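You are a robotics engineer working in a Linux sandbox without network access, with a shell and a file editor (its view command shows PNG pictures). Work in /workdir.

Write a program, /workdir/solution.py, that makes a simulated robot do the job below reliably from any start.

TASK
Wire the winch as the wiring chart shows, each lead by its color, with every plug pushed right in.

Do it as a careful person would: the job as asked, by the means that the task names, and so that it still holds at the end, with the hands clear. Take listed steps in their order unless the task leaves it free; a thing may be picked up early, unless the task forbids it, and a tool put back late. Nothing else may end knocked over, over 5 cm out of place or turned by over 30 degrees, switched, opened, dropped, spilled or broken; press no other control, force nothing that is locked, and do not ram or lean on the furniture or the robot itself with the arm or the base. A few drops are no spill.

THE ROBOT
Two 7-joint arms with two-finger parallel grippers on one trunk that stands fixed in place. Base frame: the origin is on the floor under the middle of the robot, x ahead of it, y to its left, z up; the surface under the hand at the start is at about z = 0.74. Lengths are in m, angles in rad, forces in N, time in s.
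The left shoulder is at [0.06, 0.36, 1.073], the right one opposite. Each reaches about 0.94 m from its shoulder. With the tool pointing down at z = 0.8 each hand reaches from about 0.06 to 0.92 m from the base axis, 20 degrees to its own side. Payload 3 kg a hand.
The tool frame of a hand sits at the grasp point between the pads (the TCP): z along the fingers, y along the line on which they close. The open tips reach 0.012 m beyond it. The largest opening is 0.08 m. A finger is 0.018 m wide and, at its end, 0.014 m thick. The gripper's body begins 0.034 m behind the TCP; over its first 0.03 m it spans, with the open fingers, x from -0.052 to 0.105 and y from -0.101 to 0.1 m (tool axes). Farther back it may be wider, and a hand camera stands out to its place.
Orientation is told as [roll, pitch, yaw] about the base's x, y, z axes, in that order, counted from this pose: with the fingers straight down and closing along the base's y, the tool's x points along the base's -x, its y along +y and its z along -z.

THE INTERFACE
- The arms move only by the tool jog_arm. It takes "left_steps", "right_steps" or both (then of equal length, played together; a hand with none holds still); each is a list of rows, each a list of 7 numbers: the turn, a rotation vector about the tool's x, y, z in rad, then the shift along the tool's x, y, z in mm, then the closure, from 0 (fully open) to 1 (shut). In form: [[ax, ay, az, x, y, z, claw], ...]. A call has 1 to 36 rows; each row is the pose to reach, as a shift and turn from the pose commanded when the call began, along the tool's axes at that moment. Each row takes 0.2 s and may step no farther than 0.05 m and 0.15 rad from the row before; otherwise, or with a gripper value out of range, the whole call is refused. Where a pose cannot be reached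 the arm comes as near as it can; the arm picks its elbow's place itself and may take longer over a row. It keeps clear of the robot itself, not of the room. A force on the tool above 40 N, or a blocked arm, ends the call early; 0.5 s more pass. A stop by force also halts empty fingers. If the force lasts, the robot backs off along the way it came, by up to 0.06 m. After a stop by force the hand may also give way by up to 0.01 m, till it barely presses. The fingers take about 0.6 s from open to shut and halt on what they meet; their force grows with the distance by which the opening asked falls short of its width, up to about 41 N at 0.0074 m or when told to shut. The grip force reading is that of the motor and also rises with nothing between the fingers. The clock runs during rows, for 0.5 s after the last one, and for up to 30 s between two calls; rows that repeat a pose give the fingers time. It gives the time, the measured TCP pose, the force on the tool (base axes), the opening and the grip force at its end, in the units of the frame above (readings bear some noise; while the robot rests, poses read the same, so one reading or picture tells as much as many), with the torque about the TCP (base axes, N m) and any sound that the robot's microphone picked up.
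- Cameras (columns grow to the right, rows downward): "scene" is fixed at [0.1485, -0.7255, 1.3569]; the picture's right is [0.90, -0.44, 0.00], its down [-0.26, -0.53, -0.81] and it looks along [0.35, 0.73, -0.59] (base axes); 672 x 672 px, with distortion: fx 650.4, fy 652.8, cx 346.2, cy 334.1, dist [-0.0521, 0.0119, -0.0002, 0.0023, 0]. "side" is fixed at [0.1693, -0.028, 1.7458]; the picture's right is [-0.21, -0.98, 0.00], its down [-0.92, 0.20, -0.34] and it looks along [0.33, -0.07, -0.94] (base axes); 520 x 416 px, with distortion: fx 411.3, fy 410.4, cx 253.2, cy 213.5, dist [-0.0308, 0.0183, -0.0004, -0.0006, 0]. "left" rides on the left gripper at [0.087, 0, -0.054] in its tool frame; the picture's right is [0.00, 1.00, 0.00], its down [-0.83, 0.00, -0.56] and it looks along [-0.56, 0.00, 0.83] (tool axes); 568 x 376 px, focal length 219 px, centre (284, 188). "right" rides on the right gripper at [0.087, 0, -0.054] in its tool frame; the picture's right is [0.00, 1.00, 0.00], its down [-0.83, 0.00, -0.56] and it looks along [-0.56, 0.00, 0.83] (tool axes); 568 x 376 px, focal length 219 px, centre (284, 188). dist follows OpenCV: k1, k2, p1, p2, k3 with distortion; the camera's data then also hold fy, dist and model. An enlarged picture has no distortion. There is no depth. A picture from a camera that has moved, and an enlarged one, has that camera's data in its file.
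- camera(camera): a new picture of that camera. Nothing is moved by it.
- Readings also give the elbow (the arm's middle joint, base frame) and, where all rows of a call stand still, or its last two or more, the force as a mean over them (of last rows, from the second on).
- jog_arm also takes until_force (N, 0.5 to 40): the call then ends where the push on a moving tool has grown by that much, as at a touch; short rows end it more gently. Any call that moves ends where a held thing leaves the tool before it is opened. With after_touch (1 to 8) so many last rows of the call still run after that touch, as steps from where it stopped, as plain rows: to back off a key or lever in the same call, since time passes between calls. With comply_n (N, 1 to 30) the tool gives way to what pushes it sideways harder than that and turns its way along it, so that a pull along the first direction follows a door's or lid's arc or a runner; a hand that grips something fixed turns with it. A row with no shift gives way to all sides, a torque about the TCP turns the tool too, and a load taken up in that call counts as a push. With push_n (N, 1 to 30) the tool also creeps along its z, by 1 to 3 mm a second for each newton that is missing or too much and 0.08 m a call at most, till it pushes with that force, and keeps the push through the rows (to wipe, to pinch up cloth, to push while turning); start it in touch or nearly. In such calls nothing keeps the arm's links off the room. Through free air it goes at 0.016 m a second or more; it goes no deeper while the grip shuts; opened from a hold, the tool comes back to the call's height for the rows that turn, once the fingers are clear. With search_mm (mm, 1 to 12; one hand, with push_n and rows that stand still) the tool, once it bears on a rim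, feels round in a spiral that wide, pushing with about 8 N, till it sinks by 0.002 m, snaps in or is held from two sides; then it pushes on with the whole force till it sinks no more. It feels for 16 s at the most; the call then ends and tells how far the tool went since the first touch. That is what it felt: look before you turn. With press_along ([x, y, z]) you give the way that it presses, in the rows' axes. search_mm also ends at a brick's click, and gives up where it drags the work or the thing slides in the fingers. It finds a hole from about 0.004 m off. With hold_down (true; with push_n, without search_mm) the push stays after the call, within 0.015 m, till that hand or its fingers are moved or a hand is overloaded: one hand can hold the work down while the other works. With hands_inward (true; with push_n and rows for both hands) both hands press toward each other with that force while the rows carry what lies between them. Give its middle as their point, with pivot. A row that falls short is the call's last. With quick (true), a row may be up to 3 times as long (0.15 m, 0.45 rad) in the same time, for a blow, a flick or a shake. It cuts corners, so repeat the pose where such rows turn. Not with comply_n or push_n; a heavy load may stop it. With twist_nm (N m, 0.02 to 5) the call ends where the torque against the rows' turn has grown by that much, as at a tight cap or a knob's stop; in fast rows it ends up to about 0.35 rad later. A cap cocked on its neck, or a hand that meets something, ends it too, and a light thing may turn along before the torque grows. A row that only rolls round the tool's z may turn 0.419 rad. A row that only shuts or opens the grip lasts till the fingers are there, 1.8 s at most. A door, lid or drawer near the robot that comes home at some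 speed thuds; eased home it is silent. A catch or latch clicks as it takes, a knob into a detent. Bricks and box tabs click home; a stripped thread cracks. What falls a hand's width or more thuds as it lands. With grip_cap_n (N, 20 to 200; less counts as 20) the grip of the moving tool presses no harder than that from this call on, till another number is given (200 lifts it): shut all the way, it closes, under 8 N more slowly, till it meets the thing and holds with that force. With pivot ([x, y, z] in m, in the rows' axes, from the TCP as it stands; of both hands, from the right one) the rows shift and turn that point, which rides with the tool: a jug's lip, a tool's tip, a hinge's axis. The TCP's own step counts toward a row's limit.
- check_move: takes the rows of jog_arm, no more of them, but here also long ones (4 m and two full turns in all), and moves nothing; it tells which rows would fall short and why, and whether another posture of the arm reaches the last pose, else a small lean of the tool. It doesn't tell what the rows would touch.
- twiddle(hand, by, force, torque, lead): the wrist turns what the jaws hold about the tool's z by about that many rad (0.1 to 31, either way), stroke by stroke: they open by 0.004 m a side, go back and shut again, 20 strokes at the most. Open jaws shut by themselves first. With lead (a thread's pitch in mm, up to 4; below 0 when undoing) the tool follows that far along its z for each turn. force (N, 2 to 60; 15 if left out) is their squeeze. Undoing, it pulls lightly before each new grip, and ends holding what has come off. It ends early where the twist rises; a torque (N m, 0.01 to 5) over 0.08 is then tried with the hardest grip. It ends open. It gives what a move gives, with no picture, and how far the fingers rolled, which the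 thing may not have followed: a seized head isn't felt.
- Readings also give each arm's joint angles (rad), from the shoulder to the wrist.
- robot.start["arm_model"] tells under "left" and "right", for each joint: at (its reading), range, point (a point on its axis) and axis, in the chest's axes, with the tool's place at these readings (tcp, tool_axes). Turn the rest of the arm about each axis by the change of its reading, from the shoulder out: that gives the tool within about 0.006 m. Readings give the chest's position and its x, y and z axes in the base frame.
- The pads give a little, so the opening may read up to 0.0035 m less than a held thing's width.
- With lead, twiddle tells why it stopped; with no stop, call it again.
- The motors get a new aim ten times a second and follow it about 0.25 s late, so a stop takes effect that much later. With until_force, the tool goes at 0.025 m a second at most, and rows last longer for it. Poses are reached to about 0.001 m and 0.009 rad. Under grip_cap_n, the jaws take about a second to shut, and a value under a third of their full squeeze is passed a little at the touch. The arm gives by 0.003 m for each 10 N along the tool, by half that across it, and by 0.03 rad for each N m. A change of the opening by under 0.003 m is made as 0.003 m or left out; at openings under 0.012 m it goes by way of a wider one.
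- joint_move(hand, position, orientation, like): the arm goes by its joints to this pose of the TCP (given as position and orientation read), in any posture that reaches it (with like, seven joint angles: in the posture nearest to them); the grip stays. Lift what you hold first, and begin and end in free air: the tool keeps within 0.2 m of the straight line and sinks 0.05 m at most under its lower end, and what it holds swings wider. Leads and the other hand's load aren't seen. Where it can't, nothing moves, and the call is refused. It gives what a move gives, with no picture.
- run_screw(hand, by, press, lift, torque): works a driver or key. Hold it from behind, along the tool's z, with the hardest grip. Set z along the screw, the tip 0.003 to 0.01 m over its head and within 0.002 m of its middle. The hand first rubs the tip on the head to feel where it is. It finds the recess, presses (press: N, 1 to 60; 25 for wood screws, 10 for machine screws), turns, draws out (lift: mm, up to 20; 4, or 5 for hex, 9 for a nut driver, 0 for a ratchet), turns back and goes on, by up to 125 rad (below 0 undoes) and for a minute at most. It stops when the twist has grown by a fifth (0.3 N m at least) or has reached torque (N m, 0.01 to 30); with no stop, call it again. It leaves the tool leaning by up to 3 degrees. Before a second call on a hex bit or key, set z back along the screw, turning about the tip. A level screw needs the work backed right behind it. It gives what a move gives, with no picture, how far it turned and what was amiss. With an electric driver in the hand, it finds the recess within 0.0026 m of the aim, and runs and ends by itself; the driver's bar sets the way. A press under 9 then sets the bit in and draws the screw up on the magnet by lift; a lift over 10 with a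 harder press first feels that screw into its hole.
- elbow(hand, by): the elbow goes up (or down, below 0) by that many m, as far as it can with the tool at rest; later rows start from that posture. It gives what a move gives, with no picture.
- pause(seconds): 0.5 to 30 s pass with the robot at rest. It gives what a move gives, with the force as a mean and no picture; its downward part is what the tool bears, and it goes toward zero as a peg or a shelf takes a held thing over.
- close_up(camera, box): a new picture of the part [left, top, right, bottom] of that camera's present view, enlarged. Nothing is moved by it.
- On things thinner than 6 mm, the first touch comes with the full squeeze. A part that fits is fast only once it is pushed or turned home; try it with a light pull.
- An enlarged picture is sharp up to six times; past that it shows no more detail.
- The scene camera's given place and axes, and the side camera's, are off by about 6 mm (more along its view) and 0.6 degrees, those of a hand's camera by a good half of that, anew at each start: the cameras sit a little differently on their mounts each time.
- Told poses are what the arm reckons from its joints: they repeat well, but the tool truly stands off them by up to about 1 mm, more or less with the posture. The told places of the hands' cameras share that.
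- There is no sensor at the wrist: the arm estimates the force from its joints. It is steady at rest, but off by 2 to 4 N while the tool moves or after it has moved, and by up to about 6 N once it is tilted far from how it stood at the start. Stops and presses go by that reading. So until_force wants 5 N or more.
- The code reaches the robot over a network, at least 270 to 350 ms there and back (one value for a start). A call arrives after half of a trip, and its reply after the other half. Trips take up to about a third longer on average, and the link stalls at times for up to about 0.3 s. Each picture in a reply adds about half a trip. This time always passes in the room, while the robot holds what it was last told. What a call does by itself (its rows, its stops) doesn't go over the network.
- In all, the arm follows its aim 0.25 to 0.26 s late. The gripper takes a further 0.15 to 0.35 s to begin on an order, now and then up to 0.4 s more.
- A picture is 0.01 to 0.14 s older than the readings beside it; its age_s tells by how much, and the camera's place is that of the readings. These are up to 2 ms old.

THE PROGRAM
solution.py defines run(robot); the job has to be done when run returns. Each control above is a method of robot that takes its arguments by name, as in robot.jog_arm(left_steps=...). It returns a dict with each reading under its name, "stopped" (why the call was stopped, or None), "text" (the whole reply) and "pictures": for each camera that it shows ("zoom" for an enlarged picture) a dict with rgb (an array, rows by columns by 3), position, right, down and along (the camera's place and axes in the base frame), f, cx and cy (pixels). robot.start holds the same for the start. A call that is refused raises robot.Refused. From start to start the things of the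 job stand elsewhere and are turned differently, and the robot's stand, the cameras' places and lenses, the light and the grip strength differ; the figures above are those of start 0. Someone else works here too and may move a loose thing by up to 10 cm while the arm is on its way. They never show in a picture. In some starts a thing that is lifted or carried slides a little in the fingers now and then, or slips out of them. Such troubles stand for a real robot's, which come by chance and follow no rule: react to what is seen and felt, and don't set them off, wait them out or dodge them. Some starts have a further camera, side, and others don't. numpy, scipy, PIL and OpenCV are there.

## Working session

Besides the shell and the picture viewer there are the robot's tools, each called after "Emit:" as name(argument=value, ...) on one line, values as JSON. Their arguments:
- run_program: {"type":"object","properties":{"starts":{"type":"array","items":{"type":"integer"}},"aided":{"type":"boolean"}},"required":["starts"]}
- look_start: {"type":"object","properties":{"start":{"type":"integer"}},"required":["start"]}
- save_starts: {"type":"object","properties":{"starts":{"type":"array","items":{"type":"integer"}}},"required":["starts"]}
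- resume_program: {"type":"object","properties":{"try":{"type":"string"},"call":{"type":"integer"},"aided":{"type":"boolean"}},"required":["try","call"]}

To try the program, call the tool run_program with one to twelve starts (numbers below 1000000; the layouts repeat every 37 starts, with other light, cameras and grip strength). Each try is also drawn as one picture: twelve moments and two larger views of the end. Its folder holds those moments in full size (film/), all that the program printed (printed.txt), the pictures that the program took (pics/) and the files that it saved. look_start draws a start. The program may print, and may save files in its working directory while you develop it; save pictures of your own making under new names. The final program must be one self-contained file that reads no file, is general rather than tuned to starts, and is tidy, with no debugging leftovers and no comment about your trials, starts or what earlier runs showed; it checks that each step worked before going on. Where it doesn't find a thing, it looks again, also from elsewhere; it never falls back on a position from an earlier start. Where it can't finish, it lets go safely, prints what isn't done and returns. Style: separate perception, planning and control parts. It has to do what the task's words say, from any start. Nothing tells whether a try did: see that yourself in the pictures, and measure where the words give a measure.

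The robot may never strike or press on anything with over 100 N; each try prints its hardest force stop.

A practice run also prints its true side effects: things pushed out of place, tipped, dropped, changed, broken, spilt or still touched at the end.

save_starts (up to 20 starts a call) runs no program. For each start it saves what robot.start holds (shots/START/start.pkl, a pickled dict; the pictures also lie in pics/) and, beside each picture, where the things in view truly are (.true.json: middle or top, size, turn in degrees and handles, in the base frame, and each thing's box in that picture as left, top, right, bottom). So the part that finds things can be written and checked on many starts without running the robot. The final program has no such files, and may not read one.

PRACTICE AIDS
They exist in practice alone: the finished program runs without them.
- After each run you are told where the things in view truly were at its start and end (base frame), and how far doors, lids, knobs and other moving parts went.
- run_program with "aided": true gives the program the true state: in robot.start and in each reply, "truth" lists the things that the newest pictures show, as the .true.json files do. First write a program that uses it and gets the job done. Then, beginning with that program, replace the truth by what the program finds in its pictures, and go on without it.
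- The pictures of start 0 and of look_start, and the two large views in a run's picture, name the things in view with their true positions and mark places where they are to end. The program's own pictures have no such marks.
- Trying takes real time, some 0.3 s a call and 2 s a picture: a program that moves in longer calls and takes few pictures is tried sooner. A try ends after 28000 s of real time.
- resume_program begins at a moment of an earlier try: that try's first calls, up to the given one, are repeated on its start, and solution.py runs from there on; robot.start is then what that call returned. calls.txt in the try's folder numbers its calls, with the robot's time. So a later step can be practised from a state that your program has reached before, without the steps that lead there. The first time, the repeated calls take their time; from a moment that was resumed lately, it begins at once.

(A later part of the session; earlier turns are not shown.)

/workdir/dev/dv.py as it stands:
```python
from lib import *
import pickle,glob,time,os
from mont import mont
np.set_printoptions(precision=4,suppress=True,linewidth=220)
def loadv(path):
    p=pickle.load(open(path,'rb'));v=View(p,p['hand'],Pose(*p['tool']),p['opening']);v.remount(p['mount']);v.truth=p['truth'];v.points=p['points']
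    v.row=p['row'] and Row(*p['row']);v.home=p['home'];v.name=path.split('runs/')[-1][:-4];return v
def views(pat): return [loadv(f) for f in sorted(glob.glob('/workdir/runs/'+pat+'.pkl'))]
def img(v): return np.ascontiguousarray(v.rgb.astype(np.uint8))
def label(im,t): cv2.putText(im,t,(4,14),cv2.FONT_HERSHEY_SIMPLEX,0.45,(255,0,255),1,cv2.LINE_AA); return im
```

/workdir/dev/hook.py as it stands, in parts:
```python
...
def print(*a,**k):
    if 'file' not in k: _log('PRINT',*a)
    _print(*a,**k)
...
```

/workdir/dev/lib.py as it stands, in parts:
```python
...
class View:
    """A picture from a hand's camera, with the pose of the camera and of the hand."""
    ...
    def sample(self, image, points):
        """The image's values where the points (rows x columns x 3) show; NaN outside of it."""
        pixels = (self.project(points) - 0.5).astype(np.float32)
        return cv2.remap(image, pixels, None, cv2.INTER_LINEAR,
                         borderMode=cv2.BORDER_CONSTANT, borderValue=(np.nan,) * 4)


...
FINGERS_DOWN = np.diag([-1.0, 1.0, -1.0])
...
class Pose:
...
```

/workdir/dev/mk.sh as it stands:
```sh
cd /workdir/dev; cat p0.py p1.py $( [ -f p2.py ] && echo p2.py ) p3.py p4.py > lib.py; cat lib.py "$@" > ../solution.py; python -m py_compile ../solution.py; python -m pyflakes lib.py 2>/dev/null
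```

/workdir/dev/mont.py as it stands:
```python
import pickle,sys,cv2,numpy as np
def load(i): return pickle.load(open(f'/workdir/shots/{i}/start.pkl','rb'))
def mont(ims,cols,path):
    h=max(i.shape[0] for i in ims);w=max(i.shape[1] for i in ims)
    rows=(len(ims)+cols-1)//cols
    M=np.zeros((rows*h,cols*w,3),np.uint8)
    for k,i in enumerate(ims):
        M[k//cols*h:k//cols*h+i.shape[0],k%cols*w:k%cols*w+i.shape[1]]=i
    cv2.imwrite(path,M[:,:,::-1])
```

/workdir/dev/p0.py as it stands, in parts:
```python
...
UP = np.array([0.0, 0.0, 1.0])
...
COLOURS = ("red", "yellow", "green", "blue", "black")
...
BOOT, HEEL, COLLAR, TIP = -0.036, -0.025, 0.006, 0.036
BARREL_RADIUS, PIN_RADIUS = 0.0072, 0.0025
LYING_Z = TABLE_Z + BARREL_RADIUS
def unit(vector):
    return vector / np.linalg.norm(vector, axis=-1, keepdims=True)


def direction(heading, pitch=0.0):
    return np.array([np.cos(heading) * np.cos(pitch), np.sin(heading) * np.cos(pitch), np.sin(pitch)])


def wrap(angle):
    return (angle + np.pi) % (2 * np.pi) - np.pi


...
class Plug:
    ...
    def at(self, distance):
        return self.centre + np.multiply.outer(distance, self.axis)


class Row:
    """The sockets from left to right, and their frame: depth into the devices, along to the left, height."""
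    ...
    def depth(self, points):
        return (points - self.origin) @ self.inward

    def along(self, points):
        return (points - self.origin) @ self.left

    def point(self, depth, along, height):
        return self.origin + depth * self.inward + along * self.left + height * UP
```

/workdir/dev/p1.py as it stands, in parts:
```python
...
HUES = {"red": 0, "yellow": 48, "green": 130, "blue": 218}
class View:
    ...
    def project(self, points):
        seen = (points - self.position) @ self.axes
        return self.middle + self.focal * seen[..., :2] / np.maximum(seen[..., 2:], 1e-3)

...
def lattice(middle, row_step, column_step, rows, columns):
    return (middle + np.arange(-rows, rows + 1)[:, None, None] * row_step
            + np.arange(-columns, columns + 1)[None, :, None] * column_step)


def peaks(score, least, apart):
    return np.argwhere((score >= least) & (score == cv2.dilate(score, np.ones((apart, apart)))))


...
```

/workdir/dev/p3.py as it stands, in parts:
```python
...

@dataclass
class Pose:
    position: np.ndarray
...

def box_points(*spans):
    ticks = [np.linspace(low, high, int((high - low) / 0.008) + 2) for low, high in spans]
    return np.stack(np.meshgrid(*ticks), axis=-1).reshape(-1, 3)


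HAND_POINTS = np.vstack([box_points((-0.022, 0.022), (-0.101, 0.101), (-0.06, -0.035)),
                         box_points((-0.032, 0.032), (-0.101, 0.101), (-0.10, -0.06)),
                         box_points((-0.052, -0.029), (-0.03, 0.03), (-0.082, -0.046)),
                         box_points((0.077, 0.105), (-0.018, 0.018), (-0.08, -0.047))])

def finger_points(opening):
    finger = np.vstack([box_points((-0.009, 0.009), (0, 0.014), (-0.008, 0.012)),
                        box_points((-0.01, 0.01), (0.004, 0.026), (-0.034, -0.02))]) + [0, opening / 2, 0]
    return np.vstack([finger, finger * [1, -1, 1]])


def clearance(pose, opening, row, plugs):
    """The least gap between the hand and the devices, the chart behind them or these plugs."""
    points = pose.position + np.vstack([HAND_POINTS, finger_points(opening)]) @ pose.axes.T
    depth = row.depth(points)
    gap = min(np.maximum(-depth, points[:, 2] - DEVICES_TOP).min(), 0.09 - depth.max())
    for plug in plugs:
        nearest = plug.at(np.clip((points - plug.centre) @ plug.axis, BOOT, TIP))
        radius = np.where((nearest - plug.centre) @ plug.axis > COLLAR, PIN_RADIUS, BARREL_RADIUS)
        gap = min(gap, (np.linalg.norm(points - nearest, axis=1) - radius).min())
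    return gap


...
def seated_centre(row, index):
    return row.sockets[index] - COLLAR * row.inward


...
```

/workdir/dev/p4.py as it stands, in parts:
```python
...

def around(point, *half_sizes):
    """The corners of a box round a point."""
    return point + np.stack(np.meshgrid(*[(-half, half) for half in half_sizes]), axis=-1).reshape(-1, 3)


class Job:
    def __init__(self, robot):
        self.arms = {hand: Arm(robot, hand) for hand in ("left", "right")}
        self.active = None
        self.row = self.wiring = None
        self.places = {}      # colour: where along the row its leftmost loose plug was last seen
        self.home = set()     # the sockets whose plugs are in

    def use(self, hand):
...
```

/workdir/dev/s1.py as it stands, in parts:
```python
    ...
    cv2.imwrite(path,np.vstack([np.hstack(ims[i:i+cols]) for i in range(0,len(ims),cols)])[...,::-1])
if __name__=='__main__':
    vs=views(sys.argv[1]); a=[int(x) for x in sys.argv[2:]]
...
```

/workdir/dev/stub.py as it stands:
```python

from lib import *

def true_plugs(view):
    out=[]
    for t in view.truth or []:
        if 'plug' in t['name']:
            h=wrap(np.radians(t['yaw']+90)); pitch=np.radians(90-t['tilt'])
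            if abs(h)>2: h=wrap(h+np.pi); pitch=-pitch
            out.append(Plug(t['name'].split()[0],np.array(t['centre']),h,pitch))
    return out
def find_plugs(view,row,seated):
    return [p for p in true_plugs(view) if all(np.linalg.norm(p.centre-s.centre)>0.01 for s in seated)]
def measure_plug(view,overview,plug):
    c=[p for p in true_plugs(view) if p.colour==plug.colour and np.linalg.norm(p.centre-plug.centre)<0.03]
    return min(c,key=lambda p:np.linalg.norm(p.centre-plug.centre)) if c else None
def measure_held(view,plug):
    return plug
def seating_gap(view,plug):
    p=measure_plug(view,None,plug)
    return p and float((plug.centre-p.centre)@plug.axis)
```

View /workdir/v/s.png

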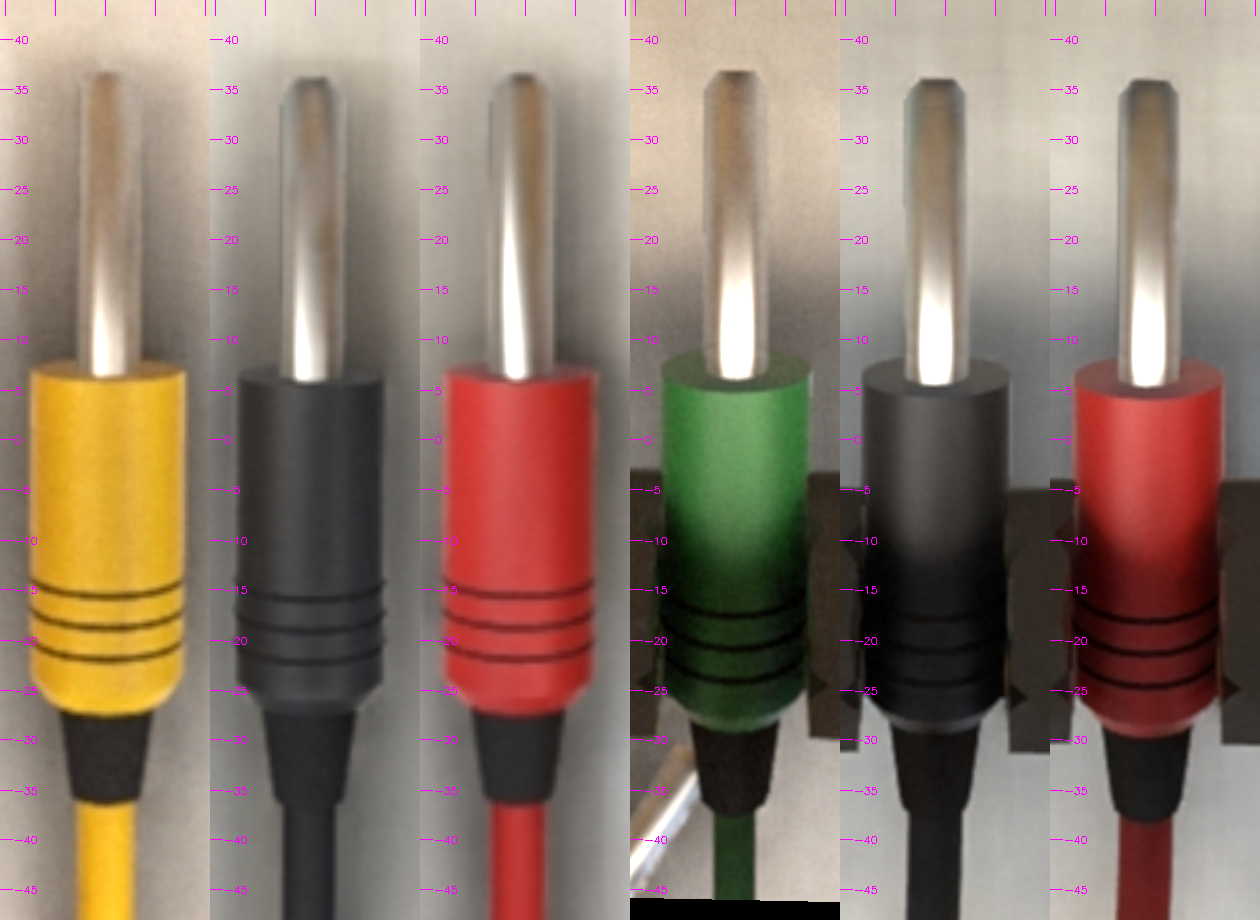

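```bash
cd /workdir/dev; sed -i 's/^BOOT, HEEL, COLLAR, TIP = .*/BOOT, HEEL, COLLAR, TIP = -0.036, -0.026, 0.006, 0.036/; s/^BARREL_RADIUS, PIN_RADIUS = .*/BARREL_RADIUS, PIN_RADIUS = 0.0075, 0.003/' p0.py; sh mk.sh; cat >> dv.py <<'E'

import json
LAY=json.load(open('/workdir/dev/lay.json'))
SOCK=np.array([0.295,0.193,0.137,0.04,-0.005,-0.05,-0.095,-0.14,-0.239,-0.291])
def true_row(i):
    xf,yc=LAY[i%37] if isinstance(LAY,list) else LAY[str(i%37)]
    return Row(np.c_[np.full(10,xf),SOCK+yc,np.full(10,0.782)],0.0)
def shot_views():
    for i in range(37):
        st=pickle.load(open(f'/workdir/shots/{i}/start.pkl','rb'))
        for h in ('left','right'):
            v=View(st['pictures'][h],h,Pose(np.array(st[h+'_position']),Rotation.from_euler('xyz',st[h+'_orientation']).as_matrix()@FINGERS_DOWN),0.08)
            T=json.load(open(f'/workdir/shots/{i}/pics/000_{h}.true.json')); v.truth=T if isinstance(T,list) else T['things']
            v.row=true_row(i); v.name=f'shot{i}{h[0]}'; v.home=[]; yield v
E
cat > s2.py <<'E'
from dv import *
from stub import true_plugs
from collections import defaultdict
def white(v):
    px=v.rgb.reshape(-1,3);lo,hi=px.min(1),px.max(1)
    return np.median(px[(lo>0.6*hi)&(hi>=np.median(hi))],axis=0)
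D=defaultdict(list);W=[]
for kind,vs in (('shot',list(shot_views())),('find',views('010*/v*find')),('take',views('010*/v*take')),('held',views('010*/v*connect')),('seat',views('010*/v*inspect'))):
  for v in vs:
    w=white(v)
    if kind=='shot':
        t=v.sample(v.rgb,np.array([[v.row.point(d,a,0.74) for d in np.arange(-.28,-.02,.01)] for a in np.arange(-.5,.5,.02)])).reshape(-1,3)
        t=np.nanmedian(t,0); W.append(np.r_[t,w/t]); w=t
    for p in true_plugs(v):
        c=v.sample(v.rgb,p.at(np.linspace(-0.012,0.0,5))[None])[0]
        if np.isnan(c).any(): continue
        D[p.colour,kind].append(cv2.cvtColor(np.float32(np.median(c,0)/w).reshape(1,1,3),cv2.COLOR_RGB2HSV)[0,0])
print(np.nanpercentile(W,[0,5,50,95,100],axis=0).round(2))
for k in sorted(D):
    a=np.array(D[k]); 
    if k[0]=='red': a[:,0]=(a[:,0]+180)%360-180
    print(k,len(a),*[np.percentile(a[:,j],[15,30,50,85,97]).round(2 if j else 0) for j in range(3)])
E
python s2.py 2>&1 | grep -v Warn
```

```text
[[115.75 113.99 102.45   0.95   0.94   0.93]
 [123.21 119.12 105.36   1.     1.     1.  ]
 [144.78 138.9  125.75   1.07   1.07   1.07]
 [175.17 163.45 151.21   1.11   1.11   1.11]
 [177.59 173.75 157.     1.14   1.14   1.14]]
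('black', 'find') 52 [227. 232. 240. 289. 347.] [0.03 0.04 0.05 0.06 0.07] [0.29 0.32 0.35 0.44 0.45]
('black', 'held') 4 [128. 237. 288. 337. 352.] [0.03 0.04 0.05 0.07 0.08] [0.31 0.32 0.35 0.41 0.43]
('black', 'seat') 7 [242. 268. 342. 350. 355.] [0.01 0.02 0.03 0.04 0.05] [0.33 0.35 0.36 0.38 0.39]
('black', 'shot') 144 [ 39. 227. 251. 325. 351.] [0.03 0.04 0.05 0.08 0.12] [0.21 0.23 0.27 0.38 0.52]
('black', 'take') 6 [233. 236. 242. 281. 318.] [0.04 0.05 0.07 0.09 0.09] [0.28 0.3  0.31 0.32 0.34]
('blue', 'find') 60 [222. 222. 223. 223. 224.] [0.57 0.59 0.6  0.62 0.66] [0.8  0.86 0.91 0.96 1.01]
('blue', 'held') 4 [222. 223. 223. 224. 224.] [0.5  0.52 0.53 0.56 0.58] [0.86 0.88 0.91 0.95 0.96]
('blue', 'seat') 4 [221. 221. 221. 222. 222.] [0.65 0.65 0.66 0.66 0.66] [1.01 1.02 1.07 1.12 1.12]
('blue', 'shot') 142 [221. 221. 222. 223. 224.] [0.64 0.66 0.68 0.71 0.72] [0.79 0.82 0.86 0.97 1.04]
('blue', 'take') 17 [222. 222. 223. 224. 224.] [0.56 0.59 0.6  0.64 0.68] [0.75 0.82 0.84 0.9  0.95]
('green', 'find') 54 [128. 128. 130. 132. 133.] [0.44 0.44 0.45 0.5  0.52] [0.61 0.66 0.69 0.74 0.76]
('green', 'held') 3 [124. 125. 126. 126. 126.] [0.37 0.37 0.39 0.39 0.39] [0.63 0.65 0.66 0.71 0.72]
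('green', 'seat') 4 [127. 128. 129. 130. 130.] [0.49 0.49 0.5  0.5  0.5 ] [0.76 0.76 0.78 0.82 0.84]
('green', 'shot') 148 [127. 129. 130. 132. 133.] [0.46 0.49 0.52 0.56 0.58] [0.58 0.62 0.65 0.71 0.77]
('green', 'take') 5 [131. 132. 134. 135. 136.] [0.46 0.48 0.5  0.5  0.51] [0.54 0.55 0.57 0.63 0.65]
('red', 'find') 41 [-0.  0.  0.  1. 10.] [0.62 0.63 0.64 0.67 0.71] [0.9  0.93 0.95 1.   1.01]
('red', 'held') 6 [-0.  1.  2.  3.  3.] [0.58 0.61 0.64 0.7  0.78] [0.77 0.87 0.95 1.1  1.15]
('red', 'seat') 7 [0. 1. 1. 2. 2.] [0.57 0.67 0.71 0.73 0.74] [1.14 1.16 1.17 1.21 1.23]
('red', 'shot') 115 [1. 1. 2. 3. 4.] [0.64 0.69 0.74 0.78 0.81] [0.75 0.84 0.92 1.03 1.1 ]
('red', 'take') 8 [-0.  1.  2.  2.  3.] [0.64 0.64 0.68 0.74 0.77] [0.81 0.86 0.88 0.96 0.97]
('yellow', 'find') 48 [46. 46. 47. 48. 48.] [0.7  0.71 0.72 0.75 0.79] [1.13 1.15 1.2  1.27 1.31]
('yellow', 'held') 4 [42. 43. 44. 45. 45.] [0.7  0.7  0.71 0.74 0.75] [1.14 1.19 1.22 1.25 1.26]
('yellow', 'seat') 8 [46. 46. 47. 47. 48.] [0.81 0.81 0.81 0.83 0.84] [1.34 1.38 1.39 1.5  1.51]
('yellow', 'shot') 94 [46. 47. 47. 48. 49.] [0.76 0.78 0.81 0.86 0.89] [1.07 1.18 1.25 1.35 1.38]
('yellow', 'take') 9 [47. 47. 47. 48. 48.] [0.73 0.76 0.78 0.81 0.83] [0.96 0.97 1.05 1.16 1.2 ]
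```

```bash
cd /workdir/dev; sed -i 's/^HUES = .*/HUES = {"red": 1, "yellow": 47, "green": 130, "blue": 222}/' p1.py; cat > p2.py <<'E'
def ramp(values, zero, one):
    return np.clip((values - zero) / (one - zero), 0, 1)


def balanced(view):
    """The picture as a share of the table's colour, which is the commonest pale colour in it."""
    pixels = view.rgb[::4, ::4].reshape(-1, 3)
    low, high = pixels.min(axis=1), pixels.max(axis=1)
    pale = pixels[(low >= min(0.6, np.median(low / (high + 1))) * high) & (high >= np.median(high))]
    return (view.rgb + 2) / np.median(pale, axis=0)


def colour_map(rgb, colour):
    """How well each pixel of a balanced picture matches a lead's colour, from 0 to 1."""
    hue, saturation, value = cv2.split(cv2.cvtColor(rgb, cv2.COLOR_RGB2HSV))
    if colour == "black":
        return ramp(value, 0.62, 0.42) * ramp(saturation, 0.35, 0.2)
    return ramp(saturation, 0.18, 0.4) * ramp(np.abs((hue - HUES[colour] + 180) % 360 - 180), 25, 12)


def outline():
    """Points on a plug's outline: along and across its axis, bulge of their rim, outward normal, and part."""
    def flank(part, places, radii):
        return [(place, radius, 0, 0, 1, part) for place, radius in np.broadcast(places, radii)]

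    def rim(part, place, radius, offsets, outward):
        return [(place, offset, outward * np.sqrt(radius ** 2 - offset ** 2), outward, 0, part) for offset in offsets]

    half = np.array(flank(0, np.linspace(HEEL + 0.004, COLLAR - 0.002, 8), BARREL_RADIUS)
                    + rim(1, COLLAR, BARREL_RADIUS, (0.004, 0.005, 0.006), 1) + rim(1, COLLAR, 0.001, (0.001,), 1)
                    + rim(2, HEEL, 0.0055, (0.001, 0.003, 0.005), -1) + [(HEEL + 0.0012, 0.0065, 0, -0.62, 0.78, 2)]
                    + flank(3, np.linspace(BOOT + 0.001, HEEL - 0.003, 4), np.linspace(0.0035, 0.0043, 4))
                    + flank(4, np.linspace(TIP - 0.012, TIP - 0.003, 2), PIN_RADIUS)
                    + rim(4, TIP, 0.002, (0.0004, 0.0012), 1))
    return np.vstack([half, half * [1, -1, 1, 1, -1, 1]]).T


OUTLINE = outline()


def outline_contrast(view, evidence, centres, axes):
    """For each pose of a plug and each point of its outline, by how much the evidence drops outward."""
    place, offset, bulge, forward, sideways, _ = OUTLINE[..., None]
    axes = axes[:, None]
    middles = centres[:, None] + place * axes
    sight = middles - view.position
    side = unit(np.cross(sight[:, :1], axes))
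    near = np.cross(side, axes) * np.sign(np.sum(sight * axes, axis=-1, keepdims=True))
    points, normals = middles + offset * side + bulge * near, forward * axes + sideways * side
    steps = np.array([0.0003, 0.0008, 0.0016, -0.0003, -0.0008, -0.0016])[:, None]
    values = view.sample(evidence, (points[:, :, None] + steps * normals[:, :, None]).reshape(len(centres), -1, 3))
    return np.nan_to_num(values.reshape(len(centres), -1, len(steps)) @ -np.sign(steps[:, 0]) / 3)


def fit_plug(view, guess, shifts, turns, rounds=12):
    """The plug near the guess whose outline matches the view best, by an evolution strategy.

    shifts (along, across, up) and turns (heading, pitch) tell how far off the guess may be.
    """
    rgb = balanced(view)
    evidence = (colour_map(rgb, guess.colour) + ramp(np.log(rgb.min(axis=2)), 0.2, -1.6)) / 2
    frame = np.array([guess.axis, direction(guess.heading + np.pi / 2), UP]) * np.array(shifts)[:, None]
    random, mean, spread = np.random.default_rng(0), np.zeros(5), np.eye(5)
    for _ in range(rounds):
        trials = random.multivariate_normal(mean, spread, 16 * rounds)
        centres, angles = guess.centre + trials[:, :3] @ frame, [guess.heading, guess.pitch] + trials[:, 3:] * turns
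        contrast = outline_contrast(view, evidence, centres, direction(*angles.T).T)
        order = np.argsort(0.002 * np.sum(trials ** 2, axis=1) - contrast.mean(axis=1))
        best = trials[order[:2 * rounds]]
        mean, spread = best.mean(axis=0), (best - mean).T @ (best - mean) / len(best)
    first = order[0]
    plug = Plug(guess.colour, centres[first], wrap(angles[first, 0]), angles[first, 1], contrast[first].mean())
    plug.parts = np.array([contrast[first][OUTLINE[5] == k].mean() for k in range(5)])
    plug.fill = np.nanmean(view.sample(colour_map(rgb, plug.colour), plug.at(np.linspace(-0.012, COLLAR - 0.003, 8))[None]))
    return plug


def barrel_stencil(angle, step):
    """A filter that answers 1 to a barrel lying at this angle to the rows of a top view."""
    cells = lattice(np.zeros(3), step * direction(-angle), step * direction(np.pi / 2 - angle), 18, 18)
    beyond = np.abs(cells[..., :2]) - [(COLLAR - HEEL) / 2, BARREL_RADIUS]
    inside = beyond.max(axis=2) < -0.0015
    beside = (np.abs(beyond.max(axis=2) - 0.004) < 0.002) & (beyond[..., 1] > -0.003)
    return np.float32(inside / inside.sum() - 0.8 * beside / beside.sum())


def find_plugs(view, row, seated):
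    """The loose plugs that a view from above shows on the table in front of the devices."""
    rgb, step = balanced(view), 0.0015
    fingers = [view.tool.position + points @ view.tool.axes.T for points in finger_points(view.opening)]
    barrels = [around(plug.at((HEEL + COLLAR) / 2), 0.02, 0.009, 0.009) for plug in seated]
    for points in fingers + barrels:
        cv2.fillConvexPoly(rgb, cv2.convexHull(np.int32(view.project(points))), (1, 1, 1))
    table = lattice(row.point(-0.16, row.along(view.position), LYING_Z), step * row.inward, step * row.left, 106, 240)
    top = np.nan_to_num(view.sample(rgb, table), nan=1.0)
    angles = np.arange(18) * np.pi / 18
    stencils = [barrel_stencil(angle, step) for angle in angles]
    plugs = []
    for colour in COLOURS:
        share = colour_map(top, colour)
        scores = np.array([cv2.filter2D(share, -1, stencil, borderType=cv2.BORDER_CONSTANT) for stencil in stencils])
        best = cv2.GaussianBlur(scores.max(axis=0), (3, 3), 0)
        for i, j in sorted(peaks(best, 0.58, 13), key=lambda cell: -best[tuple(cell)])[:5]:
            heading = row.heading + angles[scores[:, i, j].argmax()]
            plug = max((fit_plug(view, Plug(colour, table[i, j] - (HEEL + COLLAR) / 2 * direction(way), way),
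                                 (0.002, 0.001, 0), (0.1, 0), rounds=5) for way in (heading, heading + np.pi)),
                       key=lambda plug: plug.score)
            plug.stencil = best[i, j]
            if all(np.linalg.norm(plug.at(-0.01) - other.at(-0.01)) > 0.012 for other in plugs):
                plugs.append(plug)
    return plugs


E
python - <<'E'
s=open('/workdir/dev/p3.py').read()
old=s[s.index("def box_points("):s.index("def clearance(")]
s=s.replace(old,"")
s=s.replace("np.vstack([HAND_POINTS, finger_points(opening)])","np.vstack([HAND_POINTS, *finger_points(opening)])")
open('/workdir/dev/p3.py','w').write(s)
old=old.replace("    return np.vstack([finger, finger * [1, -1, 1]])","    return finger, finger * [1, -1, 1]").replace("def finger_points(opening):\n",'def finger_points(opening):\n    """Points that fill each of the two fingers, in the tool\'s axes."""\n')
s=open('/workdir/dev/p4.py').read()
ar=s[s.index("def around("):s.index("class Job")]
open('/workdir/dev/p4.py','w').write(s.replace(ar,""))
s=open('/workdir/dev/p0.py').read()
s=s.replace("@dataclass\nclass Plug",ar+old+"@dataclass\nclass Plug")
open('/workdir/dev/p0.py','w').write(s)
E
sh mk.sh; cat > s3.py <<'E'
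from dv import *
from stub import true_plugs
import sys
T=[];F=[];M=[];t0=time.time();n=0
for v in views(sys.argv[1]):
    seated=[Plug('',seated_centre(v.row,i),v.row.heading) for i in v.home]
    ps=find_plugs(v,v.row,seated);n+=1
    tr=[p for p in true_plugs(v) if p.centre[2]<0.775]
    for p in ps:
        q=min(tr,key=lambda q:np.linalg.norm(q.at(-.01)-p.at(-.01))) if tr else None
        rec=np.r_[p.stencil,p.score,p.fill,p.parts]
        if q and np.linalg.norm(q.at(-.01)-p.at(-.01))<0.01 and q.colour==p.colour:
            T.append(np.r_[p.colour=='black',1000*(p.centre-q.centre)[:2],np.degrees(wrap(p.heading-q.heading)),rec]); q.found=1
        else: F.append((v.name,p.colour,round(v.row.depth(p.centre),3),round(v.row.along(p.centre),3),rec.round(2)))
    for q in tr:
        if not hasattr(q,'found') and abs(v.row.along(q.centre)-v.row.along(v.position))<0.33: M.append((v.name,q.colour,v.project(q.centre).round()))
T=np.array(T);print('time',(time.time()-t0)/n,len(T))
for b in (0,1): print(np.percentile(T[T[:,0]==b,1:],[0,5,50,95,100],axis=0).round(2))
print(len(F),'false');[print(*f) for f in sorted(F,key=lambda f:-f[-1][1])[:12]]
print('missed');[print(*m) for m in M]
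E
python s3.py '010*/v*find'
```

```text
time 0.7897024933172732 173
[[ -17.38   -8.13 -179.66    0.6     0.11    0.48    0.14    0.06    0.     -0.01   -0.07]
 [  -2.12   -1.54   -1.38    0.74    0.19    0.88    0.26    0.08    0.04    0.1    -0.06]
 [   0.11    0.02    0.48    0.95    0.26    1.      0.4     0.36    0.23    0.23    0.01]
 [   1.58    1.56    2.58    0.99    0.32    1.      0.49    0.45    0.31    0.42    0.08]
 [   2.6    19.14  179.64    0.99    0.35    1.      0.55    0.46    0.44    0.45    0.3 ]]
[[-0.45 -0.55 -0.17  0.65  0.16  0.52  0.29  0.04  0.06  0.01 -0.02]
 [-0.42 -0.32 -0.    0.65  0.16  0.54  0.34  0.04  0.07  0.02  0.01]
 [ 0.68  0.59  1.22  0.88  0.31  1.    0.44  0.3   0.16  0.5   0.05]
 [ 8.85  4.09  3.77  0.97  0.39  1.    0.51  0.42  0.22  0.59  0.23]
 [ 8.87  4.2   5.37  0.98  0.41  1.    0.52  0.42  0.22  0.63  0.25]]
292 false
010_start0/v056_find black -0.304 -0.037 [0.72 0.2  1.   0.37 0.33 0.09 0.05 0.  ]
010_start0/v167_find red -0.11 0.152 [0.78 0.18 0.92 0.17 0.06 0.07 0.33 0.26]
010_start0/v265_find black -0.304 -0.2 [ 0.72  0.18  0.98  0.22  0.13  0.13  0.38 -0.  ]
010_start1/v166_find black -0.115 0.086 [0.6  0.18 0.76 0.24 0.24 0.08 0.26 0.  ]
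010_start1/v170_find black -0.115 0.087 [0.59 0.18 0.75 0.25 0.23 0.08 0.27 0.  ]
010_start1/v174_find black -0.115 0.087 [0.6  0.18 0.78 0.25 0.24 0.07 0.29 0.  ]
010_start1/v178_find black -0.114 0.087 [0.6  0.18 0.79 0.25 0.22 0.06 0.31 0.  ]
010_start1/v182_find black -0.115 0.086 [0.6  0.18 0.75 0.25 0.23 0.07 0.27 0.  ]
010_start0/v248_find black -0.304 -0.198 [ 0.72  0.17  0.96  0.22  0.15  0.13  0.27 -0.  ]
010_start1/v059_find red -0.216 -0.289 [0.77 0.17 0.79 0.24 0.01 0.07 0.37 0.1 ]
010_start1/v121_find red -0.197 -0.045 [0.71 0.17 0.99 0.22 0.04 0.08 0.43 0.02]
010_start1/v158_find black -0.105 0.07 [0.61 0.17 0.35 0.24 0.02 0.11 0.25 0.14]
missed
010_start1/v121_find red [350. 262.]
010_start1/v139_find red [224. 276.]
```

```bash
cd /workdir/dev; cat > s3.py <<'E'
from dv import *
from stub import true_plugs
import sys
def draw(im,v,p,col,k=1,o=(0,0)):
    a,b=np.int32((v.project(p.at(np.array([HEEL,TIP])))-o)*k); cv2.arrowedLine(im,a,b,col,1,cv2.LINE_AA,tipLength=0.15)
def crop(v,p,q,txt):
    c=v.project((p or q).centre); r=int(0.065*v.focal/np.linalg.norm((p or q).centre-v.position)); k=100/r
    im=cv2.resize(cv2.getRectSubPix(img(v),(2*r,2*r),tuple(c-0.5)),(200,200),interpolation=cv2.INTER_CUBIC)
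    if p: draw(im,v,p,(255,0,255),k,c-r)
    if q: draw(im,v,q,(0,255,255),k,c-r)
    cv2.putText(im,v.name[:3]+' '+v.name[9:-5],(2,196),0,0.4,(255,255,255),1,cv2.LINE_AA)
    return label(im,txt)
if __name__=='__main__':
  thr=float(sys.argv[2]);T=[];bad=[];t0=time.time();n=0;seen=set()
  for v in views(sys.argv[1]):
    seated=[Plug('',seated_centre(v.row,i),v.row.heading) for i in v.home]
    tr=[p for p in true_plugs(v) if p.centre[2]<0.775]
    key=str([p.centre for p in tr])+v.hand
    if key in seen: continue
    seen.add(key)
    ps=find_plugs(v,v.row,seated);n+=1
    for p in ps:
        if p.score<thr: continue
        q=min(tr,key=lambda q:np.linalg.norm(q.at(-.01)-p.at(-.01))) if tr else None
        if q and np.linalg.norm(q.at(-.01)-p.at(-.01))<0.012 and q.colour==p.colour:
            e=np.r_[1000*(p.centre-q.centre)[:2],np.degrees(wrap(p.heading-q.heading)),p.score];T.append(e);q.found=1
            if np.abs(e[:3]).max()>7: bad.append(crop(v,p,q,'off %.2f'%p.score))
        else: bad.append(crop(v,p,None,'false %s %.2f'%(p.colour,p.score)))
    for q in tr:
        if not hasattr(q,'found') and abs(v.row.along(q.centre)-v.row.along(v.position))<0.3: bad.append(crop(v,None,q,'missed '+q.colour))
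  print('time',(time.time()-t0)/n,len(T),len(bad)); print(np.percentile(T,[0,5,50,95,100],axis=0).round(2))
  if bad: mont(bad[:30],6,'/workdir/v/s.png')
E
python s3.py '010*/v*find' 0.17
```

```text
time 0.867582395158965 87 11
[[ -17.38   -8.13 -179.66    0.18]
 [  -2.07   -1.36   -1.81    0.19]
 [   0.23   -0.1     0.44    0.27]
 [   1.79    2.8     4.6     0.33]
 [   6.2    19.14  179.64    0.35]]
```

View /workdir/v/s.png

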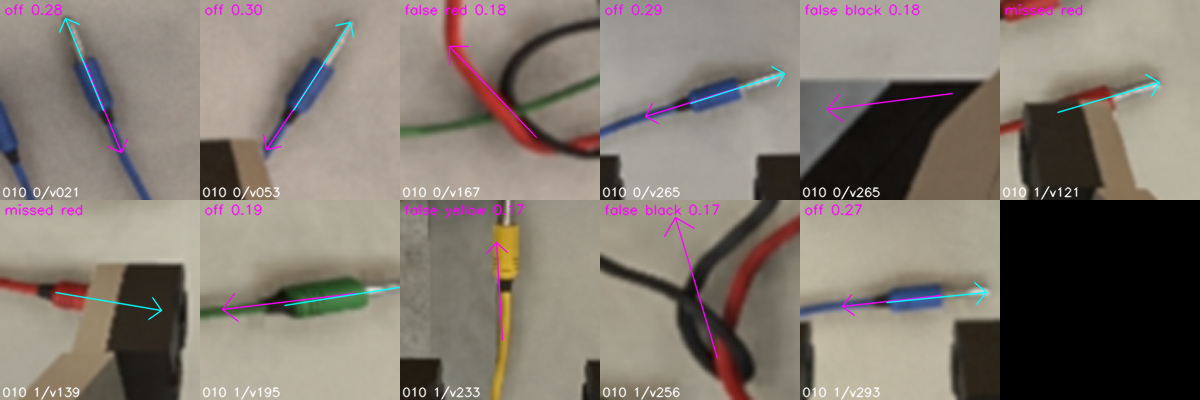

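```bash
cd /workdir/dev; python - <<'E'
s=open('p2.py').read()
a=s.index("def outline():"); b=s.index("def barrel_stencil(")
s=s[:a]+'''def plug_template():
    """Weighted points, plus inside a plug's outline and minus outside of it.

    Each has a place along the axis, an offset across it and, on a rim, a bulge along the line of sight.
    """
    def flank(places, radii):
        return [(place, radius, 0, 0, 1) for place, radius in np.broadcast(places, radii)]

    def rim(place, radius, offsets, outward):
        return [(place, offset, outward * np.sqrt(radius ** 2 - offset ** 2), outward, 0) for offset in offsets]

    outline = (flank(np.linspace(HEEL + 0.004, COLLAR - 0.002, 8), BARREL_RADIUS)
               + flank(np.linspace(BOOT + 0.001, HEEL - 0.003, 4), np.linspace(0.0035, 0.0043, 4))
               + flank((TIP - 0.012, TIP - 0.003), PIN_RADIUS) + rim(TIP, 0.002, (0.0004, 0.0012), 1)
               + rim(COLLAR, BARREL_RADIUS, (0.004, 0.005, 0.006), 1) + rim(COLLAR, 0.001, (0.001,), 1)
               + rim(HEEL, 0.0055, (0.001, 0.003, 0.005), -1) + [(HEEL + 0.0012, 0.0065, 0, -0.62, 0.78)])
    points = [(place + sign * step * forward, side * (offset + sign * step * sideways), bulge, -sign)
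              for place, offset, bulge, forward, sideways in outline
              for side in (1, -1) for sign in (1, -1) for step in (0.0004, 0.0012, 0.0024)]
    for beyond in np.linspace(0.004, 0.018, 8):     # boot and cable are darker than the pin
        points += [(HEEL - beyond, 0, 0, 5), (COLLAR + beyond, 0, 0, -5)]
    return np.array(points)


TEMPLATE = plug_template()


def fit_plug(view, guess, shifts, turns, rounds=12, up_to=np.inf):
    """The plug near the guess that matches the view best, found by an evolution strategy.

    shifts (along, across, up) and turns (heading, pitch) tell how far off the guess may be. Only the
    part behind up_to is matched. The score is zero where the barrel has another colour.
    """
    rgb = balanced(view)
    share = colour_map(rgb, guess.colour)
    evidence = (share + ramp(np.log(rgb.min(axis=2)), 0.2, -1.6)) / 2
    place, offset, bulge, weight = TEMPLATE[TEMPLATE[:, 0] < up_to].T[..., None]
    frame = np.array([guess.axis, direction(guess.heading + np.pi / 2), UP]) * np.array(shifts)[:, None]
    random, mean, spread = np.random.default_rng(0), np.zeros(5), np.eye(5)
    for _ in range(rounds):
        trials = random.multivariate_normal(mean, spread, 16 * rounds)
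        centres, angles = guess.centre + trials[:, :3] @ frame, [guess.heading, guess.pitch] + trials[:, 3:] * turns
        axes = direction(*angles.T).T[:, None]
        middles = centres[:, None] + place * axes
        side = unit(np.cross(centres[:, None] - view.position, axes))
        near = np.cross(side, axes) * np.sign(np.sum((middles - view.position) * axes, axis=-1, keepdims=True))
        values = np.nan_to_num(view.sample(evidence, middles + offset * side + bulge * near))
        scores = values @ weight[:, 0] / np.sum(weight[weight > 0])
        order = np.argsort(0.001 * np.sum(trials ** 2, axis=1) - scores)
        best = trials[order[:2 * rounds]]
        mean, spread = best.mean(axis=0), (best - mean).T @ (best - mean) / len(best)
    plug = Plug(guess.colour, centres[order[0]], *wrap(angles[order[0]]))
    coloured = np.nan_to_num(view.sample(share, plug.at(np.linspace(HEEL + 0.004, COLLAR - 0.003, 12))[None])).mean()
    return replace(plug, score=scores[order[0]] * (coloured > 0.4))


'''+s[b:]
s=s.replace("            plug.stencil = best[i, j]\n","")
s=s.rstrip('\n')+'''


def measure_plug(view, overview, guess):
    """A loose plug's pose from a close view, or None if it is not near the guess."""
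    return fit_plug(view, guess, (0.004, 0.003, 0.003), (0.08, 0.08))


def measure_held(view, expected):
    """The pose of the plug between the fingers, or None if there is none of its colour that points ahead."""
    return fit_plug(view, expected, (0.005, 0.0007, 0.002), (0.015, 0.07))


def seating_gap(view, seated):
    """How far a socket's plug stands out from its seated place, or None if there is none of its colour."""
    guess = replace(seated, centre=seated.at(-0.004))
    plug = fit_plug(view, guess, (0.008, 0.0007, 0.0005), (0.02, 0.02), up_to=COLLAR + 0.003)
    return plug


'''
open('p2.py','w').write(s)
E
sh mk.sh; python s3.py '010*/v*find' 0.2; cat > s4.py <<'E'
from dv import *
from stub import true_plugs
import sys
rng=np.random.default_rng(1)
pat=sys.argv[1]
def err(p,q):
    d=p.centre-q.centre
    return np.r_[1000*d@q.axis,1000*d@direction(q.heading+np.pi/2),1000*d[2],np.degrees([wrap(p.heading-q.heading),p.pitch-q.pitch]),1000*(p.at(TIP)-q.at(TIP))[2],p.score]
for kind in ('take','connect','inspect'):
    E=[];t=time.time()
    for v in views(pat+'/v*'+kind):
        q=min(true_plugs(v),key=lambda p:np.linalg.norm(p.centre-v.points.mean(0)))
        for k in range(2):
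            if kind=='take': p=measure_plug(v,None,replace(q,centre=q.centre+rng.normal(size=3)*[0.003,0.003,0.002],heading=q.heading+rng.normal()*0.06,pitch=0))
            if kind=='connect': p=measure_held(v,replace(q,centre=q.centre+rng.normal(size=3)*[0.004,0.0003,0.002],pitch=q.pitch+rng.normal()*0.06))
            if kind=='inspect': p=seating_gap(v,replace(q,centre=q.at(k*rng.uniform(0,0.015))))
            E.append(np.r_[q.colour=='black',err(p,q)])
    E=np.array(E);print(kind,len(E),(time.time()-t)/len(E))
    for b in (0,1): print(np.percentile(E[E[:,0]==b,1:],[0,10,50,90,100] if b==0 else [0,50,100],axis=0).round(2))
E
python s4.py '010*'
```

```text
time 0.9022341678882467 87 151
[[-2.16 -2.24 -2.96  0.31]
 [-1.66 -1.66 -2.38  0.32]
 [ 0.11 -0.19 -0.56  0.42]
 [ 1.8   1.44  1.36  0.48]
 [ 6.92  3.8   7.44  0.52]]
take 54 0.08409087304715757
[[ -2.43  -0.8   -4.56  -1.25 -12.93  -8.07   0.45]
 [ -1.25  -0.55  -1.58  -1.08  -5.29  -4.65   0.46]
 [ -0.09  -0.04   1.38  -0.15  -1.6   -0.16   0.51]
 [  1.02   0.55   3.33   0.86   0.25   3.12   0.54]
 [  1.34   1.2    6.95   1.45   2.21   6.53   0.58]]
[[-0.12 -0.34 -0.27 -0.68 -9.4  -6.17  0.44]
 [ 0.2   0.13  1.9   0.16  1.05  2.56  0.46]
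 [ 0.45  0.9   5.2   1.2   3.12  7.16  0.52]]
connect 36 0.07916184266408284
[[-3.82 -0.75 -7.08 -0.71 -2.57 -7.65  0.38]
 [-3.24 -0.6  -5.1  -0.27 -0.8  -6.34  0.41]
 [-0.33  0.2   0.1   0.23  0.69  0.25  0.47]
 [ 0.3   0.75  1.4   0.46  2.07  2.32  0.49]
 [ 1.47  0.85  2.43  0.57  3.55  3.52  0.49]]
[[-1.36 -0.55 -0.98 -0.92 -2.82 -2.47  0.37]
 [-0.23 -0.2  -0.14  0.13 -2.25 -1.51  0.45]
 [ 1.07  1.02  1.41  0.64  3.14  3.39  0.5 ]]
inspect 36 0.06387736399968465
[[-6.72 -0.35 -0.32 -2.01 -0.55 -0.43  0.48]
 [-0.54 -0.25 -0.23 -0.37 -0.34 -0.21  0.55]
 [ 0.65  0.   -0.03  0.1   0.22  0.2   0.59]
 [ 1.69  0.49  0.79  0.48  1.17  0.73  0.62]
 [ 1.72  0.89  1.3   0.5   1.53  1.6   0.64]]
[[-0.23 -0.14 -0.65 -0.35 -0.3  -0.52  0.68]
 [ 0.22  0.08 -0.29 -0.01  0.19 -0.27  0.7 ]
 [ 0.8   0.46 -0.11  0.65  0.44  0.05  0.73]]
```

View /workdir/v/s.png

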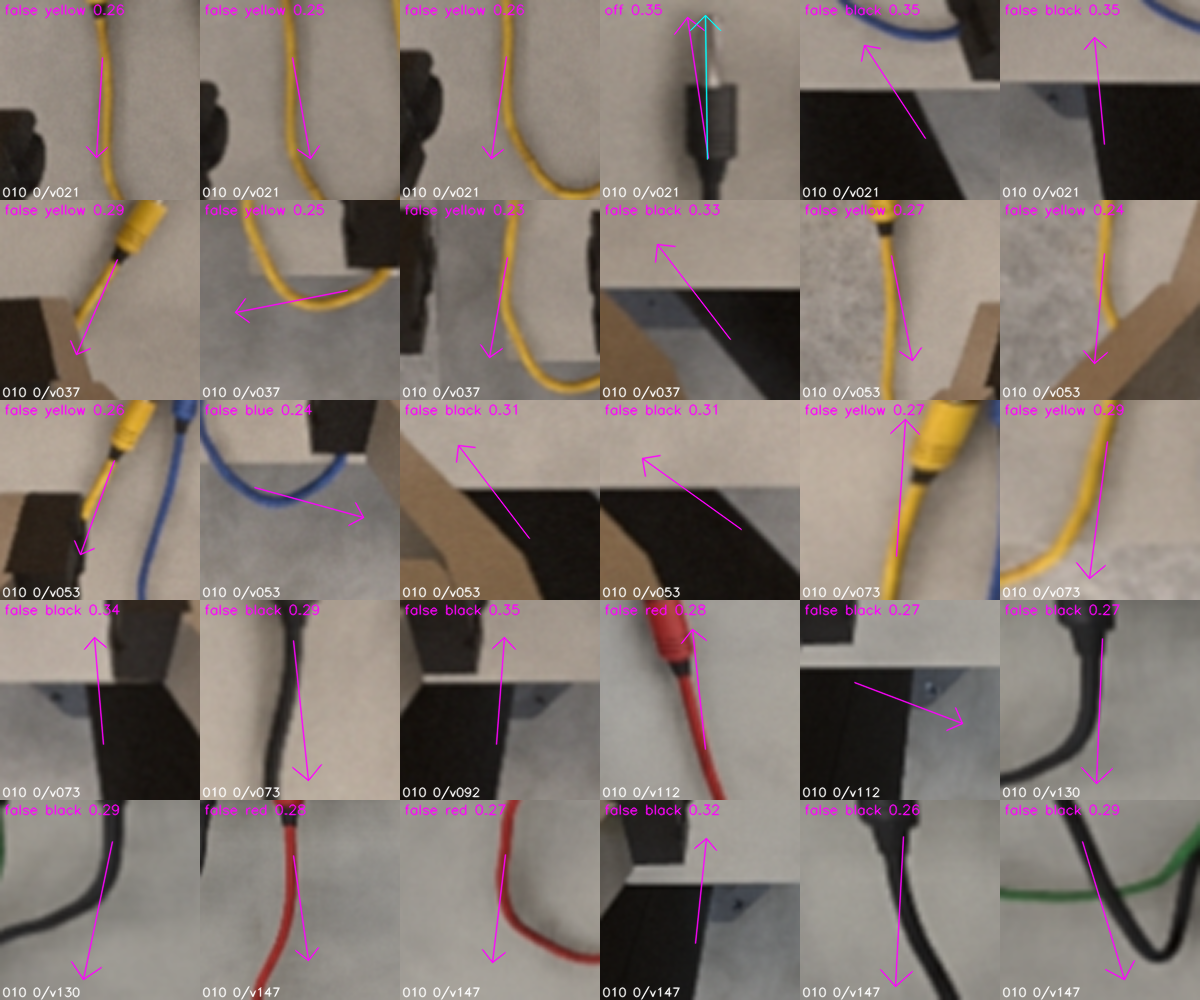

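```bash
cd /workdir/dev; python - <<'E'
s=open('p2.py').read()
s=s.replace('''    points = [(place + sign * step * forward, side * (offset + sign * step * sideways), bulge, -sign)
              for place, offset, bulge, forward, sideways in outline
              for side in (1, -1) for sign in (1, -1) for step in (0.0004, 0.0012, 0.0024)]
    for beyond in np.linspace(0.004, 0.018, 8):     # boot and cable are darker than the pin
        points += [(HEEL - beyond, 0, 0, 5), (COLLAR + beyond, 0, 0, -5)]
    return np.array(points)
''','''    return np.array([(place + sign * step * forward, side * (offset + sign * step * sideways), bulge, -sign)
                     for place, offset, bulge, forward, sideways in outline
                     for side in (1, -1) for sign in (1, -1) for step in (0.0003, 0.0009, 0.002)])
''')
a=s.index("    plug = Plug(guess.colour, centres[order[0]]"); b=s.index("def barrel_stencil(")
s=s[:a]+'''    plug = Plug(guess.colour, centres[order[0]], *wrap(angles[order[0]]))

    def strip(image, start, end, aside=0.0):
        return np.nan_to_num(view.sample(image, plug.at(np.linspace(start, end, 12))[None] + aside * side[order[0]])).mean()

    signs = [min(strip(share, HEEL + 0.005, COLLAR - 0.002, aside) for aside in (-0.005, 0, 0.005)),
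             1 - np.mean([strip(share, HEEL, COLLAR, aside) for aside in (-0.0105, 0.0105)]),
             1 - np.mean([strip(share, COLLAR + 0.004, TIP, aside) for aside in (-0.005, 0, 0.005)]),
             strip(ink, BOOT, HEEL - 0.002) - strip(ink, COLLAR + 0.003, COLLAR + 0.016),
             scores[order[0]]]
    plug.signs = np.array(signs); plug.score = np.prod(np.clip(signs[:4], 0, 1))
    return plug


'''+s[b:]
s=s.replace("    evidence = (share + ramp(np.log(rgb.min(axis=2)), 0.2, -1.6)) / 2\n","    ink = ramp(np.log(rgb.min(axis=2)), 0.2, -1.6)\n    evidence = (share + ink) / 2\n")
open('p2.py','w').write(s)
s=open('s3.py').read()
s=s.replace("p.score];T.append","p.score,p.signs];T.append").replace("'false %s %.2f'%(p.colour,p.score)","'F%s %.2f %s'%(p.colour[:3],p.score,' '.join('%d'%(10*x) for x in p.signs))")
open('s3.py','w').write(s)
s=open('s4.py').read()
s=s.replace(",p.score]",",p.score,p.signs]")
open('s4.py','w').write(s)
E
sh mk.sh; python s3.py '010*/v*find' 0.08; python s4.py '010*'
```

```text
time 0.9236099637787918 87 44
[[-2.34 -2.37 -4.9   0.26  0.55  0.87  0.85  0.29  0.21]
 [-1.68 -1.54 -1.4   0.39  0.68  0.95  0.94  0.51  0.22]
 [ 0.39 -0.15  0.42  0.71  1.    1.    1.    0.72  0.3 ]
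 [ 1.78  1.39  1.56  0.87  1.    1.    1.    0.87  0.35]
 [ 4.72  3.    3.95  0.93  1.    1.    1.    0.94  0.37]]
take 54 0.09268125339790627
[[-2.49 -0.74 -4.86 -0.77 -5.59 -7.44  0.59  0.67  1.    0.95  0.67  0.35]
 [-1.2  -0.56 -3.49 -0.57 -4.04 -4.14  0.7   0.95  1.    0.98  0.71  0.36]
 [-0.16 -0.06  1.38  0.02 -1.52  0.67  0.81  1.    1.    1.    0.85  0.42]
 [ 0.98  0.72  3.62  0.6   1.98  4.64  0.95  1.    1.    1.    0.95  0.45]
 [ 1.31  1.22  7.43  1.16  4.43  9.09  0.97  1.    1.    1.    1.    0.52]]
[[-0.75  0.06  0.8  -0.2  -9.48 -4.65  0.28  1.    0.71  0.82  0.44  0.3 ]
 [-0.01  0.31  1.02  0.01 -0.57  0.57  0.49  1.    0.82  0.87  0.67  0.32]
 [ 0.48  0.53  1.7   2.2   0.4   1.25  0.61  1.    0.97  0.92  0.77  0.38]]
connect 36 0.08444023132324219
[[-3.73 -0.68 -7.05 -0.39 -4.67 -8.76  0.6   0.65  0.74  0.96  0.88  0.27]
 [-1.83 -0.53 -4.9  -0.2  -2.74 -7.03  0.6   0.78  0.79  0.98  0.88  0.32]
 [-0.19  0.15  0.39  0.25  1.79  1.68  0.8   0.93  1.    1.    0.91  0.38]
 [ 0.2   0.79  1.93  0.53  2.7   3.31  0.88  1.    1.    1.    0.93  0.39]
 [ 2.01  0.82  3.04  0.88  3.86  4.29  0.92  1.    1.    1.    0.94  0.41]]
[[ -2.01  -0.29  -3.08  -0.13 -11.68 -10.4    0.22   0.84   0.29   0.94   0.77   0.21]
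 [ -0.23   0.03  -2.73   0.31  -6.12  -6.56   0.24   0.89   0.34   0.96   0.86   0.31]
 [  1.21   1.04  -0.37   1.4   -0.64  -0.77   0.28   0.9    0.4    0.99   0.87   0.37]]
inspect 36 0.0757337146335178
[[-6.7  -0.37 -0.81 -1.63  0.32  0.04  0.01  0.77  0.79  0.57  0.02  0.31]
 [-0.22 -0.27 -0.39 -0.3   0.48  0.53  0.09  0.96  1.    0.67  0.13  0.51]
 [ 0.62 -0.01  0.21  0.02  1.26  1.04  0.14  1.    1.    0.76  0.2   0.54]
 [ 1.9   0.53  1.06  0.55  2.38  1.73  0.34  1.    1.    0.86  0.42  0.56]
 [12.71  0.91  1.47  0.61  2.86  2.28  0.36  1.    1.    1.    0.44  0.61]]
[[-0.05 -0.09 -0.74 -0.24  0.49 -0.02  0.12  1.    0.98  0.48  0.25  0.6 ]
 [ 0.34  0.13 -0.33  0.15  1.31  0.27  0.22  1.    1.    0.57  0.38  0.63]
 [ 0.94  0.46 -0.1   0.61  2.65  1.55  0.36  1.    1.    0.75  0.49  0.66]]
```

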